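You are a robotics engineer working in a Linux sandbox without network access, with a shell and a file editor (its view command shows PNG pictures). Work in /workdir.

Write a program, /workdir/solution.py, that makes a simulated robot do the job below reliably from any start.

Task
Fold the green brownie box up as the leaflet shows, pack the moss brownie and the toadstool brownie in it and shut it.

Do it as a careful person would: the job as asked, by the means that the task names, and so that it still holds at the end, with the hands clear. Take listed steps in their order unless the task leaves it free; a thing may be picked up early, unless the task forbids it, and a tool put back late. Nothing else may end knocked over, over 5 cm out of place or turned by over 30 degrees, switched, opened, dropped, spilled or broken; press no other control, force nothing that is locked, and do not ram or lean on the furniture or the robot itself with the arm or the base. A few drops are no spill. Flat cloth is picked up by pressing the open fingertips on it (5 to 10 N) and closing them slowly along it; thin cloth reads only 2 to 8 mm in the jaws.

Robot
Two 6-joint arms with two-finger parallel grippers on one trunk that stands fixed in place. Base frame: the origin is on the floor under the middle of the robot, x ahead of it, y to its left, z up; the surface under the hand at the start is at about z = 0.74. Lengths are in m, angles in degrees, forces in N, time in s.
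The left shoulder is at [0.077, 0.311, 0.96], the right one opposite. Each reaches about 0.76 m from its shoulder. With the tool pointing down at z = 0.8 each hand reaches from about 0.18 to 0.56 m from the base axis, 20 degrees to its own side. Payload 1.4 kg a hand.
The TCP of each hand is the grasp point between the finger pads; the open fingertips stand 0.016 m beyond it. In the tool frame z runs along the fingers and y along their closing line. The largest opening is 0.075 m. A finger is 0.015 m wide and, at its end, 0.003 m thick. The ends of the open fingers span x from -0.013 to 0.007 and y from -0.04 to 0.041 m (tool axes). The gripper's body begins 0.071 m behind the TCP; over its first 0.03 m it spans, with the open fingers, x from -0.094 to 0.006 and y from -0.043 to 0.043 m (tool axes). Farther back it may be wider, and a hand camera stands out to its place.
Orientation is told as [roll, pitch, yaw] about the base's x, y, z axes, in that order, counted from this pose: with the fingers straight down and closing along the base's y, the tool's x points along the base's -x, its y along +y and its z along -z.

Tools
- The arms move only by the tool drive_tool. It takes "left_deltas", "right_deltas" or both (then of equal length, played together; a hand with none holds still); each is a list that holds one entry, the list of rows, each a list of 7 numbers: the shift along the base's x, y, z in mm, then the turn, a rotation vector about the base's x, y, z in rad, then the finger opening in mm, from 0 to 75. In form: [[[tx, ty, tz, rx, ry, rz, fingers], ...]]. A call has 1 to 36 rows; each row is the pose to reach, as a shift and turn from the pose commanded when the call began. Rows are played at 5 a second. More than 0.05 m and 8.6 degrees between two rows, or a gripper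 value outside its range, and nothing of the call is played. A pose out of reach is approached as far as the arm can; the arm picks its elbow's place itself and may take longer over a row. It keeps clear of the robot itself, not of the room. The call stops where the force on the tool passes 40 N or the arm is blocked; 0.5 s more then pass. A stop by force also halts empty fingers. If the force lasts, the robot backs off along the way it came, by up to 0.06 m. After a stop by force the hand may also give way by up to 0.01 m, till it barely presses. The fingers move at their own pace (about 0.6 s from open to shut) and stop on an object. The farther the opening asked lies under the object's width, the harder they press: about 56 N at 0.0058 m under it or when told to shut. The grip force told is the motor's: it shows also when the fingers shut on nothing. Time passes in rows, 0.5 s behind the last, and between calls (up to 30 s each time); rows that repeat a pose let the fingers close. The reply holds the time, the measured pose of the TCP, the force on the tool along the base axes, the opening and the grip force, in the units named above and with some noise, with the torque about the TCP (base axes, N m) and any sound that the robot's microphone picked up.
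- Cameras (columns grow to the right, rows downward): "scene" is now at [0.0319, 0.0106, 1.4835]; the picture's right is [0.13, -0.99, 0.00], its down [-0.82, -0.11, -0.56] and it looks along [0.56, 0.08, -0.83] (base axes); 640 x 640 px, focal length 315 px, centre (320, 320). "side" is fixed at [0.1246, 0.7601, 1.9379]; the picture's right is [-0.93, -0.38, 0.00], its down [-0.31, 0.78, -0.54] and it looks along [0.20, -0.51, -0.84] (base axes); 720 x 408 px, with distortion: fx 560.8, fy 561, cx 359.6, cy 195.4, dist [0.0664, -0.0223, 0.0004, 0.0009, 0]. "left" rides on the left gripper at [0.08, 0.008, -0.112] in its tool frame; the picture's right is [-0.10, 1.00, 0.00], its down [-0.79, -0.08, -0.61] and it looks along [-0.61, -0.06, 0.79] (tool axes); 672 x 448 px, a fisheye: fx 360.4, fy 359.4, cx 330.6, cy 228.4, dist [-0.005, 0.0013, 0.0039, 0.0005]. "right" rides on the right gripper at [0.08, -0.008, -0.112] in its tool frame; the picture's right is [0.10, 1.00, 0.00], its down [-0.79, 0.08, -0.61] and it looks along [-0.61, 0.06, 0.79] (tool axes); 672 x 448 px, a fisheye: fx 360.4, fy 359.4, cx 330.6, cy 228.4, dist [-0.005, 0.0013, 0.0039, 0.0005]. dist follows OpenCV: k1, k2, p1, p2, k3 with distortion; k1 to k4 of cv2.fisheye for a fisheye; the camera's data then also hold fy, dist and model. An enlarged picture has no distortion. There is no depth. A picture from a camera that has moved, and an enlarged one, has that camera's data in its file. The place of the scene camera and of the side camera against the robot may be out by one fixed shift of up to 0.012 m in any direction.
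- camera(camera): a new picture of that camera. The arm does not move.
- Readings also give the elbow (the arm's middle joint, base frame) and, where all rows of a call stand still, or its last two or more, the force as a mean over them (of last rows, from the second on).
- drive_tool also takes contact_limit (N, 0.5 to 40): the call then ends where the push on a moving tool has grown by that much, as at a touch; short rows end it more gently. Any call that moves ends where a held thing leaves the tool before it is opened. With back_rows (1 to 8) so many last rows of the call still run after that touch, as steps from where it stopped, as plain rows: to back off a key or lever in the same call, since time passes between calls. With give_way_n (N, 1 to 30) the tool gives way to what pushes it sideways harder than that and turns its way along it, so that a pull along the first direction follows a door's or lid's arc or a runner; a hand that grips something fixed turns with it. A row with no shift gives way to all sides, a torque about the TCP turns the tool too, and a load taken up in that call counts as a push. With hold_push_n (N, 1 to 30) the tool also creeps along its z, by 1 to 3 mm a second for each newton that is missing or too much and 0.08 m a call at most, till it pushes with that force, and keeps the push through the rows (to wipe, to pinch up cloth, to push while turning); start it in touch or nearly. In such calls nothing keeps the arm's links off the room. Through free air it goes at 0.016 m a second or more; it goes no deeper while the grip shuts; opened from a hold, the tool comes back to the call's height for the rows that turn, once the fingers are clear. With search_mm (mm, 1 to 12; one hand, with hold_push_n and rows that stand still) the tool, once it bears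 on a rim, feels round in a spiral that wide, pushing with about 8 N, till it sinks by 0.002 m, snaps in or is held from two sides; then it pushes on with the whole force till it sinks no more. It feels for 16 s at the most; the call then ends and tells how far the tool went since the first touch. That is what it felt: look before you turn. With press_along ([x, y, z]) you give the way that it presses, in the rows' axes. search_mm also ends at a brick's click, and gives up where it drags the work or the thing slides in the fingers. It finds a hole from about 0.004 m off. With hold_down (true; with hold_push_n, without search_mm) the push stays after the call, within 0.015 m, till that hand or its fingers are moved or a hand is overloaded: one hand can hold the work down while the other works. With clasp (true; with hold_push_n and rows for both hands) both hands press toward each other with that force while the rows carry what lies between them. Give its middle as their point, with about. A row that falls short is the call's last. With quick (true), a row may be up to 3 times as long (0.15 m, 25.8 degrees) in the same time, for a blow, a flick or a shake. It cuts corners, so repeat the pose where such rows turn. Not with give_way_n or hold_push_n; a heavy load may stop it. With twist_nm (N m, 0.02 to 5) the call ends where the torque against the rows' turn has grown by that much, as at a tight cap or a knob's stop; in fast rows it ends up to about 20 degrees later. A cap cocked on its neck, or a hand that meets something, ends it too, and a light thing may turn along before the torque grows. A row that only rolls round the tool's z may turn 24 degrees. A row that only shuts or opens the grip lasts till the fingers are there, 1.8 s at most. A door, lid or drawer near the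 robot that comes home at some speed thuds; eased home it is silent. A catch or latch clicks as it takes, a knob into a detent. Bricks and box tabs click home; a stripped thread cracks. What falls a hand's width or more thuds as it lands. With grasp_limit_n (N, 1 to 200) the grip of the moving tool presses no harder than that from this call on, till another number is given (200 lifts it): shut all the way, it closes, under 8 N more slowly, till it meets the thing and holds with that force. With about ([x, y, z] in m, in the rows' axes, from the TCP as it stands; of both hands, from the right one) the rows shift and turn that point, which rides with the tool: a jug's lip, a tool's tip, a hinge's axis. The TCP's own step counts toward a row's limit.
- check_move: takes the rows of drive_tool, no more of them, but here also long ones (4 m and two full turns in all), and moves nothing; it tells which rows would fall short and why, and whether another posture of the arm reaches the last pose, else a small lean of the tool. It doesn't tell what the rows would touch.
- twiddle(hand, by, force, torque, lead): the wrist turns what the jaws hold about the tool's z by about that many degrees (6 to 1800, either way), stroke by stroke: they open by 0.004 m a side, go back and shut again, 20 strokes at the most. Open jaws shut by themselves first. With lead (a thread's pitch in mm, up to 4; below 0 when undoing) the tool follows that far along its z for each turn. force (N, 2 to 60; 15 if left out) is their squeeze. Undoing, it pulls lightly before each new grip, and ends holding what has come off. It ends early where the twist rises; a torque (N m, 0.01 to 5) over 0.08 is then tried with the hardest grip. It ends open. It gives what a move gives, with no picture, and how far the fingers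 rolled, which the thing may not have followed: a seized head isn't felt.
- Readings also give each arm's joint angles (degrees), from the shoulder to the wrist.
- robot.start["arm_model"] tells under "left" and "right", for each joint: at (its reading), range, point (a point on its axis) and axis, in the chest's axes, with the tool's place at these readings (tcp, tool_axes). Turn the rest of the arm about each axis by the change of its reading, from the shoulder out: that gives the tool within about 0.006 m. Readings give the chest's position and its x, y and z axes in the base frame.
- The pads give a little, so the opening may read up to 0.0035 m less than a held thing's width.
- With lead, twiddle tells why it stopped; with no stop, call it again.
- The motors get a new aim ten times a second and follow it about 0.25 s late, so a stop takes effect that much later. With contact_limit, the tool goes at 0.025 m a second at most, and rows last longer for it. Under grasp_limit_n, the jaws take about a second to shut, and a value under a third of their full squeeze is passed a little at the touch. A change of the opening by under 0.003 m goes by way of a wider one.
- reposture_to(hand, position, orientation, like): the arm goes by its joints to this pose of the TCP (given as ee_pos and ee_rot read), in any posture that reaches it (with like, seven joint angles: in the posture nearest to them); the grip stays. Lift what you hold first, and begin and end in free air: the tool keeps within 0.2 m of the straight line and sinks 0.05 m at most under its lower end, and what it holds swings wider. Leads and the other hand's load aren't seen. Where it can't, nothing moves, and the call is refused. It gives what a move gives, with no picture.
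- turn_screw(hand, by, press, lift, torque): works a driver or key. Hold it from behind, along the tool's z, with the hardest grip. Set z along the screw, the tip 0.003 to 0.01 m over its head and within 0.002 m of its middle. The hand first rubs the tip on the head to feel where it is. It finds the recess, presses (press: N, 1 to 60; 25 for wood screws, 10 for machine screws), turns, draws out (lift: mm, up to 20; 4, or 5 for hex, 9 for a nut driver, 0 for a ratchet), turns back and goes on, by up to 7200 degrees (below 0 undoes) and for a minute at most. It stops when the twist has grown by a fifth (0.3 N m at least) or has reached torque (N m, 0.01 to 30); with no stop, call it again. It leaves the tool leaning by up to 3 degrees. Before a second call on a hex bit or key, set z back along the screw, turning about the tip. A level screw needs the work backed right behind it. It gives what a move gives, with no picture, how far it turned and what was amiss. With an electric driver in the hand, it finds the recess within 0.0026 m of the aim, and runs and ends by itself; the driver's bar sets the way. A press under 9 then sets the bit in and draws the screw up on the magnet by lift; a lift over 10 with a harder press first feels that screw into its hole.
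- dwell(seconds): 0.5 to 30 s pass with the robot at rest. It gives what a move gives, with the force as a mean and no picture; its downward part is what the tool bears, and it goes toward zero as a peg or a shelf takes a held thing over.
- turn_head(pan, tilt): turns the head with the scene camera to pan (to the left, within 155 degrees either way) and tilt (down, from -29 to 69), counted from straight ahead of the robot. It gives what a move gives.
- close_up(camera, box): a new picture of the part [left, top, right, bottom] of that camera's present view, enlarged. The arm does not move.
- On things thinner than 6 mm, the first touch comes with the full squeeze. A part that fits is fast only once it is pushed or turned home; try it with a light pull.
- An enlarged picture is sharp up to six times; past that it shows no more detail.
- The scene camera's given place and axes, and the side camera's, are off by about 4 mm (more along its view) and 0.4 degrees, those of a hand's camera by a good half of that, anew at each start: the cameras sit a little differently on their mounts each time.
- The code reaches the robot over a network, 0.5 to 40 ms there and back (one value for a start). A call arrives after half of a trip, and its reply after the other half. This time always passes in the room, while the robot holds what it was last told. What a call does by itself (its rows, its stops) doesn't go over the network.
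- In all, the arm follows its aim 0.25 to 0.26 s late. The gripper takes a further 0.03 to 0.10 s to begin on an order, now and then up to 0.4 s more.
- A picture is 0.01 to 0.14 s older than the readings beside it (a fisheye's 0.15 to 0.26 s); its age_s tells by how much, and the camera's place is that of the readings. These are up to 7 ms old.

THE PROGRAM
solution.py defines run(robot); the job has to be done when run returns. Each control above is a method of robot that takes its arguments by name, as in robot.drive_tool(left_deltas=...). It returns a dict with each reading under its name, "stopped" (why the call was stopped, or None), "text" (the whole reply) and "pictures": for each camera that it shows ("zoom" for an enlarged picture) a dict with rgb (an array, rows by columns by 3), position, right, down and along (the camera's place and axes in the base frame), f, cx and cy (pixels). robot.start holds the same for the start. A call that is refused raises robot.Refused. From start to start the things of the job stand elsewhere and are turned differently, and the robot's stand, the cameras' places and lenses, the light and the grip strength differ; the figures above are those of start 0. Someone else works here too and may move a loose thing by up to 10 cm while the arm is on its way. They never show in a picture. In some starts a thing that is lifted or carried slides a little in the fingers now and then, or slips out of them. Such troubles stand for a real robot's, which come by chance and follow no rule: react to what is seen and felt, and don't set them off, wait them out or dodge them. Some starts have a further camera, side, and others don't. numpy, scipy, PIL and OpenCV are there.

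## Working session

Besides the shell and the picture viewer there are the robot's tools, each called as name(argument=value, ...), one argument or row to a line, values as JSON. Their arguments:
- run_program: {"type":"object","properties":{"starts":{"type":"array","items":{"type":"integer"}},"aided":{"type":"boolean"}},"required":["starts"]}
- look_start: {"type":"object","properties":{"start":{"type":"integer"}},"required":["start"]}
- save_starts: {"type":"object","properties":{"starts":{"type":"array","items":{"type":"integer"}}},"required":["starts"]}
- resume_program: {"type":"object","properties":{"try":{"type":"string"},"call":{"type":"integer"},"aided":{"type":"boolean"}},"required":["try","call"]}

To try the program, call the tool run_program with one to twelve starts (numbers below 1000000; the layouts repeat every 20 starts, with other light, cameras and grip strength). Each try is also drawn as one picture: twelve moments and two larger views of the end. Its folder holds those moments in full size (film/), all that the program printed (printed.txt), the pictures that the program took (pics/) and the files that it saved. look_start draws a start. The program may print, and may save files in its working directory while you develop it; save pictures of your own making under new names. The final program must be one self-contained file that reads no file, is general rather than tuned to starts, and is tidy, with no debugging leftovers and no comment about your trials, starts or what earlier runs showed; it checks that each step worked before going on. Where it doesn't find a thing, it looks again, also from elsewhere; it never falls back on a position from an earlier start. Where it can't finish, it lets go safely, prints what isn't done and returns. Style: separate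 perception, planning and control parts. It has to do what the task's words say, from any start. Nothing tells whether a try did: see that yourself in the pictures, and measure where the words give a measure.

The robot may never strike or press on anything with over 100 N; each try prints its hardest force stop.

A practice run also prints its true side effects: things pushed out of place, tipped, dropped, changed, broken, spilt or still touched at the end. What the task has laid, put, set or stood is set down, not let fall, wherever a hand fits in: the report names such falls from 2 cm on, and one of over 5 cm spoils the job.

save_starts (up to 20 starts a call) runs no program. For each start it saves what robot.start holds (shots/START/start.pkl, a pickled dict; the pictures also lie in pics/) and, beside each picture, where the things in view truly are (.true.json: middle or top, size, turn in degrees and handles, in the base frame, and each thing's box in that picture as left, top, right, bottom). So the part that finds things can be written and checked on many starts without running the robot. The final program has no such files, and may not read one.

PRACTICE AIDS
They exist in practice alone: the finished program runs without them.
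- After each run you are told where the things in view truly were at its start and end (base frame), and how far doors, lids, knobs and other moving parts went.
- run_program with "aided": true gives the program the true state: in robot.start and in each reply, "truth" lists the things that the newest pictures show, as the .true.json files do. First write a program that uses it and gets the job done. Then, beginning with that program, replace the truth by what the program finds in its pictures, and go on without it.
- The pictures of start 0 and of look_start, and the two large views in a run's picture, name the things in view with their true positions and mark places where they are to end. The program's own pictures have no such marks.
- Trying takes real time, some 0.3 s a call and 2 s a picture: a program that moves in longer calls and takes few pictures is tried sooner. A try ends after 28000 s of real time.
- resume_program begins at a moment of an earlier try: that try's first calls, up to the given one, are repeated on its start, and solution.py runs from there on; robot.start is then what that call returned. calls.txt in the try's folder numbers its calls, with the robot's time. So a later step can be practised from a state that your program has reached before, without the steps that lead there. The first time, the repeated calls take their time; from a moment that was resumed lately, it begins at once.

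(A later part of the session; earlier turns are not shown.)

View /workdir/tmp/m.png

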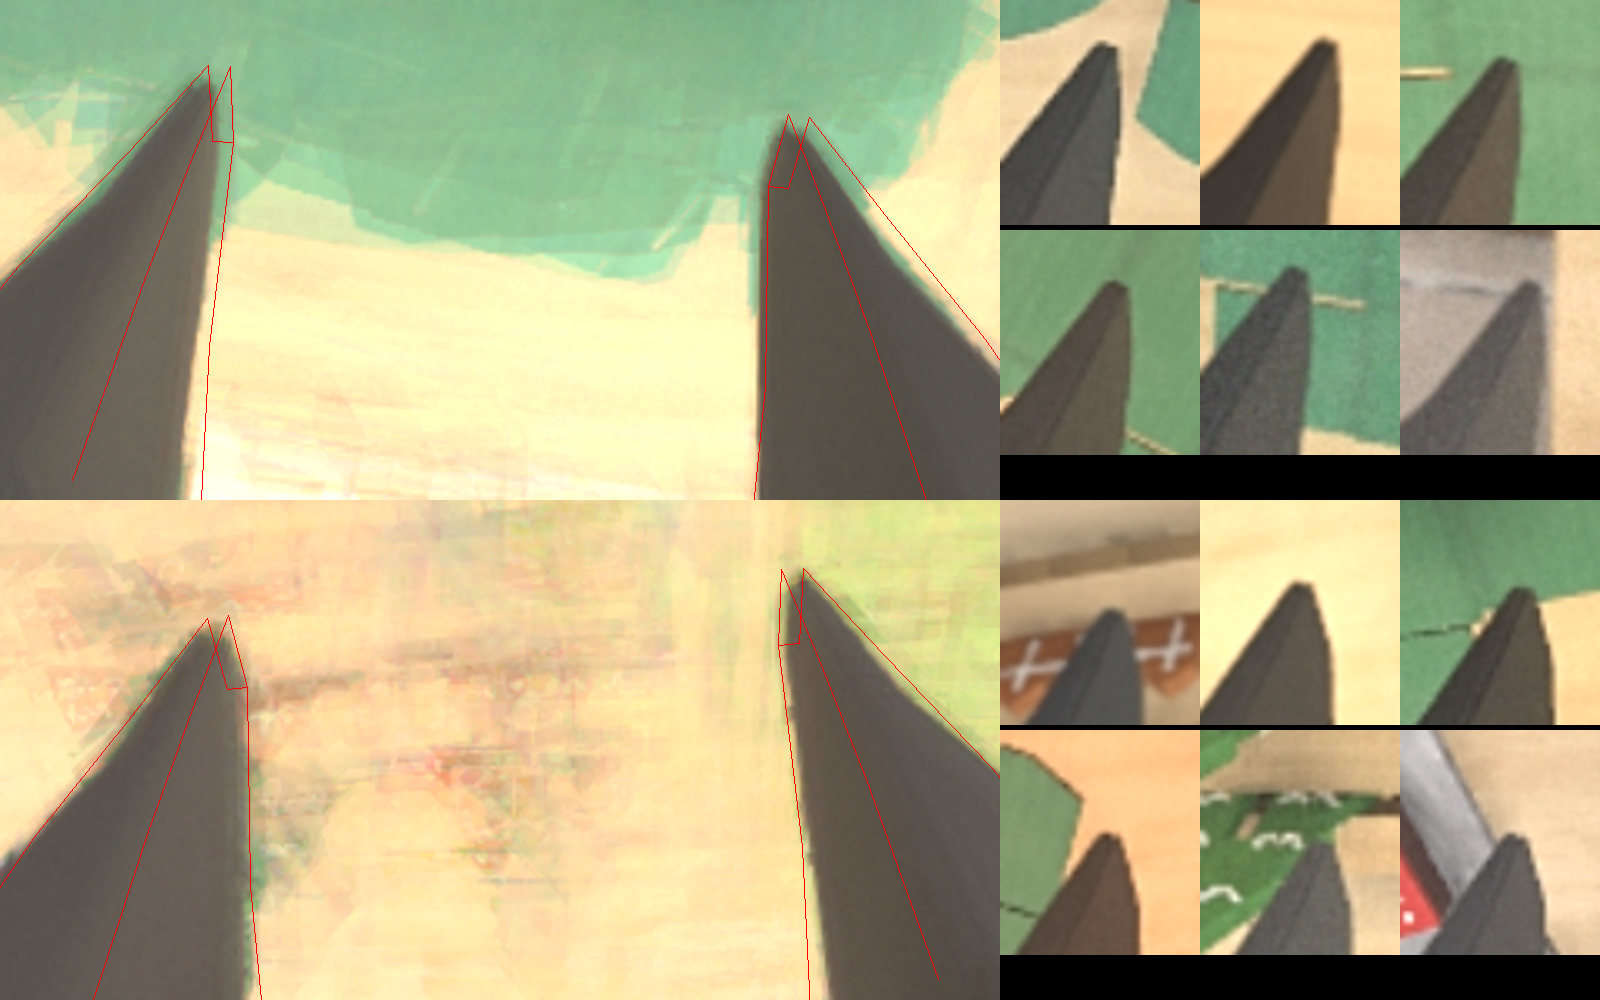

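```bash
cd /workdir; ls; ls dev; wc -l dev/*.py
```

```text
dev
pics
runs
shots
solution.py
start0
tmp
box.py
core.py
ctl.py
dbg.py
e1.py
e10.py
e11.py
e12.py
e13.py
e14.py
e15.py
e16.py
e17.py
e18.py
e19.py
e2.py
e20.py
e21.py
e3.py
e4.py
e5.py
e6.py
e7.py
e8.py
e9.py
kin.py
lab.py
lib0.py
lid.py
lid46.py
mk.sh
mont.py
off.py
s1.py
s2.py
s3.py
s4.py
s5.py
util.py
   49 dev/box.py
  108 dev/core.py
  144 dev/ctl.py
   29 dev/dbg.py
   14 dev/e1.py
   19 dev/e10.py
    6 dev/e11.py
   20 dev/e12.py
    5 dev/e13.py
   17 dev/e14.py
   21 dev/e15.py
   14 dev/e16.py
   26 dev/e17.py
   22 dev/e18.py
    6 dev/e19.py
   27 dev/e2.py
   29 dev/e20.py
    7 dev/e21.py
   31 dev/e3.py
   45 dev/e4.py
   24 dev/e5.py
   35 dev/e6.py
   17 dev/e7.py
   19 dev/e8.py
   28 dev/e9.py
   18 dev/kin.py
  143 dev/lab.py
  113 dev/lib0.py
   99 dev/lid.py
   99 dev/lid46.py
   16 dev/mont.py
   84 dev/off.py
   18 dev/s1.py
   13 dev/s2.py
   24 dev/s3.py
   14 dev/s4.py
   14 dev/s5.py
   22 dev/util.py
 1439 total
```

```bash
cd /workdir/dev; cat core.py box.py ctl.py
```

```text
import re

import numpy as np
from scipy.spatial.transform import Rotation

HANDS = ("left", "right")
TOOL_DOWN = np.diag([-1.0, 1.0, -1.0])
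UP = np.array([0.0, 0.0, 1.0])


def turn(axis, degrees):
    axis = np.asarray(axis, float)
    return Rotation.from_rotvec(axis / np.linalg.norm(axis) * np.radians(degrees)).as_matrix()


def rotvec(R):
    return Rotation.from_matrix(R).as_rotvec()


def pose(R=np.eye(3), p=(0, 0, 0)):
    T = np.eye(4)
    T[:3, :3], T[:3, 3] = R, p
    return T


def shift(x, y, z):
    return pose(p=(x, y, z))


def inv(T):
    return pose(T[:3, :3].T, -T[:3, :3].T @ T[:3, 3])


def apply(T, points):
    return np.asarray(points, float) @ T[:3, :3].T + T[:3, 3]


def about(point, axis, degrees):
    R = turn(axis, degrees)
    return pose(R, np.asarray(point, float) - R @ np.asarray(point, float))


def blend(A, B, s):
    w = rotvec(B[:3, :3] @ A[:3, :3].T)
    return pose(Rotation.from_rotvec(w * s).as_matrix() @ A[:3, :3], A[:3, 3] + (B[:3, 3] - A[:3, 3]) * s)


def apart(A, B):
    return np.linalg.norm(A[:3, 3] - B[:3, 3]), np.degrees(np.linalg.norm(rotvec(B[:3, :3] @ A[:3, :3].T)))


SHOULDER = {"left": np.array([60.0, 300.0, 960.0]), "right": np.array([60.0, -300.0, 960.0])}
UPPER_ARM, FOREARM, FOREARM_BEND, WRIST_LINK = 264.0, 252.2, np.arctan2(60, 245), 74.0
WRIST_IN_TOOL = np.array([-44.0, 0.0, -166.3])


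def inverse_kinematics(hand, T):
    X, Z = T[:3, 0], T[:3, 2]
    W = apply(T, WRIST_IN_TOOL) - SHOULDER[hand]
    yaw = np.arctan2(W[1], W[0])
    out, side = np.array([np.cos(yaw), np.sin(yaw), 0]), np.array([-np.sin(yaw), np.cos(yaw), 0])
    pitch = np.arctan2(-Z @ out, -Z[2])
    r, z = W @ out - 20 + WRIST_LINK * np.sin(pitch), W[2] + WRIST_LINK * np.cos(pitch)
    span = np.hypot(r, z)
    cosine = (UPPER_ARM ** 2 + span ** 2 - FOREARM ** 2) / (2 * UPPER_ARM * span)
    lift = np.arctan2(r, z) - np.arccos(np.clip(cosine, -1, 1))
    fore = np.arctan2(UPPER_ARM * np.cos(lift) - z, r - UPPER_ARM * np.sin(lift)) + FOREARM_BEND
    rest = np.sin(pitch) * UP - np.cos(pitch) * out
    roll = np.arctan2(np.cross(rest, X) @ -Z, rest @ X)
    return np.degrees([yaw, lift, fore - lift + np.pi / 2, pitch - fore + np.pi / 2,
                       np.arcsin(np.clip(Z @ side, -1, 1)), roll])


def arm_chain(hand, q):
    """TCP pose, a point on each joint's axis, and these axes."""
    yaw, lift, elbow, bend = np.radians(q[:4])
    out, side = np.array([np.cos(yaw), np.sin(yaw), 0]), np.array([-np.sin(yaw), np.cos(yaw), 0])
    fore = lift + elbow - np.pi / 2
    pitch = fore + bend - np.pi / 2
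    S = SHOULDER[hand] + 20 * out
    E = S + UPPER_ARM * (np.sin(lift) * out + np.cos(lift) * UP)
    J = E + FOREARM * (np.cos(fore - FOREARM_BEND) * out - np.sin(fore - FOREARM_BEND) * UP)
    link, normal = -np.sin(pitch) * out - np.cos(pitch) * UP, np.cos(pitch) * out - np.sin(pitch) * UP
    W = J + WRIST_LINK * link
    Z = turn(normal, q[4]) @ link
    X = turn(-Z, q[5]) @ -normal
    R = np.column_stack([X, np.cross(Z, X), Z])
    return (pose(R, W - R @ WRIST_IN_TOOL), np.array([SHOULDER[hand], S, E, J, W, W]),
            np.array([UP, side, side, side, normal, -Z]))


def joint_margin(q):
    return min(q[1] + 88, 118 - q[1], q[2] - 20, 175 - q[2], 88 - abs(q[3]), 88 - abs(q[4]), 118 - abs(q[5]))


def joint_torques(hand, q, force, point):
    _, pivots, axes = arm_chain(hand, q)
    return np.cross(axes, point - pivots) @ force / 1000


def leaned_within_reach(hand, T, point):
    """T, leaned away from the shoulder about the tool's point as far as the wrist's bend needs."""
    for _ in range(30):
        q = inverse_kinematics(hand, T)
        if q[3] < 83 and q[2] < 170:
            break
        T = about(apply(T, point), [np.sin(np.radians(q[0])), -np.cos(np.radians(q[0])), 0], 2) @ T
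    return T


TABLE, CARD = 740.0, 3.0


def _mirrored(half):
    return half + [(-x, y) for x, y in reversed(half)]


def _cut_pattern():
    """Panel name -> (parent, direction from its crease outward, the crease's offset, outline), lying flat."""
    front, back = (0, 1), (0, -1)
    panels = {"base": (None, None, None, _mirrored([(71.5, -71.5), (71.5, 71.5)])),
              "front wall": ("base", front, 71.5, _mirrored([(73, 71.5), (73, 134.7)])),
              "wall top": ("front wall", front, 134.7, _mirrored([(69, 134.7), (69, 141.3)])),
              "inner wall": ("wall top", front, 141.3,
                             _mirrored([(69, 141.3), (66, 202), (56, 202), (54, 205), (24, 205), (22, 202)])),
              "back wall": ("base", back, 71.5, _mirrored([(71.5, -134.7), (71.5, -71.5)])),
              "lid": ("back wall", back, 134.7, _mirrored([(67.5, -266.5), (67.5, -134.7)])),
              "flap": ("lid", back, 266.5, _mirrored([(50, -320), (62, -266.5)]))}
    side = [(71.5, -68.3), (134.6, -68.3), (134.6, 68.3), (71.5, 68.3)]
    ear = [(74.5, 68.3), (132.5, 68.3), (132.5, 108), (122.5, 128), (74.5, 128)]
    wing = [(67, -259), (121.5, -237.5), (121.5, -200.5), (110, -178), (100, -162), (88.5, -150), (77.5, -142.5),
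            (67, -140)]
    for name, s in (("near", -1), ("far", 1)):
        panels[name + " side"] = ("base", (s, 0), 71.5, [(s * x, y) for x, y in side][::s])
        panels[name + " wing"] = ("lid", (s, 0), 67.0, [(s * x, y) for x, y in wing][::s])
        for end, t in (("front", 1), ("back", -1)):
            panels[f"{name} {end} ear"] = (name + " side", (0, t), 68.3, [(s * x, t * y) for x, y in ear][::s * t])
    return panels


PANELS = _cut_pattern()
CREASES = list(PANELS)[1:]


def panel_poses(base, angles):
    """Where each panel's flat pattern has got to; a crease's angle is 0 when flat and 90 when folded up."""
    poses = {"base": base}
    for name in CREASES:
        parent, (x, y), offset, _ = PANELS[name]
        poses[name] = poses[parent] @ about((x * offset, y * offset, CARD / 2), (y, -x, 0), angles.get(name, 0.0))
    return poses


def crease_frame(name):
    """Flat frame on a panel's crease: x points out over the panel, y along the crease, z up."""
    _, (x, y), offset, _ = PANELS[name]
    return pose(np.array([[x, -y, 0], [y, x, 0], [0, 0, 1.0]]), (x * offset, y * offset, CARD / 2))


STIFFNESS = np.radians([70.0, 70.0, 70.0, 25.0, 10.0, 10.0])   # N m per degree of lag
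DEAD_BAND = np.array([0.35, 1.2, 1.0, 0.9, 0.8, 0.7])
MOST_LAG, MOST_OFFSET = 9.0, 105.0
TIP = np.array([0.0, 0.0, 16.0])


class Blocked(Exception):
    pass


class Step:
    """A pose to pass; push is the force that the tool point `at` is to put on the work."""

    def __init__(self, T, gap=None, push=(0, 0, 0), at=TIP, rows=1):
        self.T, self.gap, self.push, self.at, self.rows = T, gap, np.asarray(push, float), np.asarray(at, float), rows


class Arms:
    def __init__(self, robot):
        self.robot, self.reading = robot, robot.start
        self.aim = {h: self.pose(h) for h in HANDS}
        self.jaws = {h: self.gap(h) for h in HANDS}
        self.push = {h: np.zeros(3) for h in HANDS}
        self.band = {h: {1: DEAD_BAND.copy(), -1: -DEAD_BAND} for h in HANDS}
        self.calls, self.carrying = 0, False

    def call(self, name, **arguments):
        reply = getattr(self.robot, name)(**arguments)
        self.calls += 1
        if "left_ee_pos" in reply:
            self.reading = reply
        return reply

    def pose(self, hand):
        R = Rotation.from_euler("xyz", self.reading[hand + "_ee_rot"], degrees=True).as_matrix() @ TOOL_DOWN
        return pose(R, 1000 * np.array(self.reading[hand + "_ee_pos"]))

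    def gap(self, hand):
        return 1000 * self.reading[hand + "_finger_gap"]

    def force(self, hand):
        return np.array(self.reading[hand + "_contact_force"])

    def _rows(self, hand, steps, pace, spin):
        T, gap, push = self.pose(hand), self.jaws[hand], self.push[hand]
        rest = inverse_kinematics(hand, T)
        low, high = self.band[hand][-1], self.band[hand][1]
        lead = np.clip(inverse_kinematics(hand, self.aim[hand]) - rest, low, high) * (not push.any())
        rows, way, since = [], np.zeros(6), np.zeros(6)
        for step in steps:
            distance, angle = apart(T, step.T)
            count = int(max(step.rows, np.ceil(distance / pace), np.ceil(angle / spin)))
            end_gap = gap if step.gap is None else step.gap
            for s in np.arange(1, count + 1) / count:
                here = blend(T, step.T, s)
                q = inverse_kinematics(hand, here)
                moves = np.abs(q - rest) > 0.12
                since = np.where(moves, since * (np.sign(q - rest) == way) + np.abs(q - rest), since)
                way = np.where(moves, np.sign(q - rest), way)
                lead = np.where(moves, np.where(q > rest, high, low), lead)
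                rest = np.where(moves, q, rest)
                load = joint_torques(hand, q, push + (step.push - push) * s, apply(here, step.at)) / STIFFNESS
                offset = apart(here, arm_chain(hand, q + load)[0])[0]
                load /= max(1.0, abs(load[1]) / MOST_LAG, offset / MOST_OFFSET)
                rows.append((arm_chain(hand, q + lead + load)[0], gap + (end_gap - gap) * s))
            T, gap, push = step.T, end_gap, step.push
        self.push[hand] = push
        return rows, way * (since > 0.12)

    def _learn(self, hand, way, before):
        q = inverse_kinematics(hand, self.pose(hand))
        lag = inverse_kinematics(hand, self.aim[hand]) - q
        for j in np.flatnonzero(way):
            side = int(way[j])
            band = self.band[hand][side]
            if abs(q[j] - before[j]) > 0.12 or side * lag[j] > side * band[j]:
                band[j] += 0.6 * (side * np.clip(side * lag[j], 0, 2.2 * DEAD_BAND[j]) - band[j])

    def move(self, pace=30.0, spin=6.0, free=True, options={}, **paths):
        planned = {h: self._rows(h, steps, pace, spin) for h, steps in paths.items()}
        before = {h: inverse_kinematics(h, self.pose(h)) for h in paths}
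        reply = self.play({h: rows for h, (rows, _) in planned.items()}, options)
        for h, (_, way) in planned.items():
            if free and not self.push[h].any():
                self._learn(h, way, before[h])
        return reply

    def route(self, hand, T, height, gap=None):
        """Steps that rise to the height over the table, cross by the joints and come down to T."""
        def raised(X, level):
            return leaned_within_reach(hand, shift(0, 0, max(0, level - apply(X, TIP)[2])) @ X, TIP)

        def column(X):
            foot = apply(X, TIP)[2]
            return [raised(X, z) for z in np.arange(TABLE + height, foot + 5, -30)[::-1]]

        up, down = column(self.pose(hand)), column(T)[::-1] + [T]
        first, last = (inverse_kinematics(hand, X) for X in ((up or [self.pose(hand)])[-1], down[0]))
        spans = np.array(apart(arm_chain(hand, first)[0], down[0])) / [44, 8]
        count = int(np.ceil(max(1, *spans, abs(last[5] - first[5] - last[0] + first[0]) / 8)))
        across = [raised(arm_chain(hand, first + (last - first) * s)[0], TABLE + height)
                  for s in np.arange(1, count) / count]
        return [Step(X) for X in up] + [Step(X, gap) for X in across + down]

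    def travel(self, height, **goals):
        """goals: hand -> (pose, opening)."""
        routes = {h: self.route(h, T, height, gap) for h, (T, gap) in goals.items()}
        return self.move(pace=46, spin=8.2, **routes)

    def play(self, rows, options={}):
        length = max(map(len, rows.values()))
        timeline = []
        for k in range(length):
            timeline += self._bridged({h: r[min(k, len(r) - 1)] for h, r in rows.items()}, timeline and timeline[-1])
        while timeline:
            chunk, timeline, wanted = timeline[:36], timeline[36:], {h: (self.aim[h], self.jaws[h]) for h in HANDS}
            deltas = {h + "_deltas": [[self._delta(h, *row[h]) for row in chunk]] for h in chunk[0]}
            reply = self.call("drive_tool", **deltas, **options)
            cut = reply["stopped"] or next((k + ": " + str(reply[k]) for k in reply if "out of reach" in k), None)
            for h in chunk[0]:
                self.aim[h], self.jaws[h] = chunk[-1][h]
            if not cut:
                continue
            self.aim = {h: self.pose(h) for h in HANDS}
            if "held thing left" not in cut or self.carrying:
                self.push = {h: np.zeros(3) for h in HANDS}
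                raise Blocked(cut)
            rest = chunk[int(re.search(r"row (\d+)", cut).group(1)) - 1:] + timeline
            rest = [{**wanted, **row} for row in rest]
            timeline = self._bridged(rest[0]) + rest[1:]
        return reply

    def _bridged(self, row, start=None):
        start = start or {h: (self.aim[h], self.jaws[h]) for h in row}
        spans = np.array([apart(start[h][0], row[h][0]) for h in row])
        parts = int(np.ceil(max(1, (spans / [48.0, 8.3]).max())))
        return [{h: (blend(start[h][0], row[h][0], i / parts), row[h][1]) for h in row} for i in range(1, parts + 1)]

    def _delta(self, hand, T, gap):
        A = self.aim[hand]
        return [*map(float, T[:3, 3] - A[:3, 3]), *map(float, rotvec(T[:3, :3] @ A[:3, :3].T)),
                float(np.clip(gap, 0, 75))]
```

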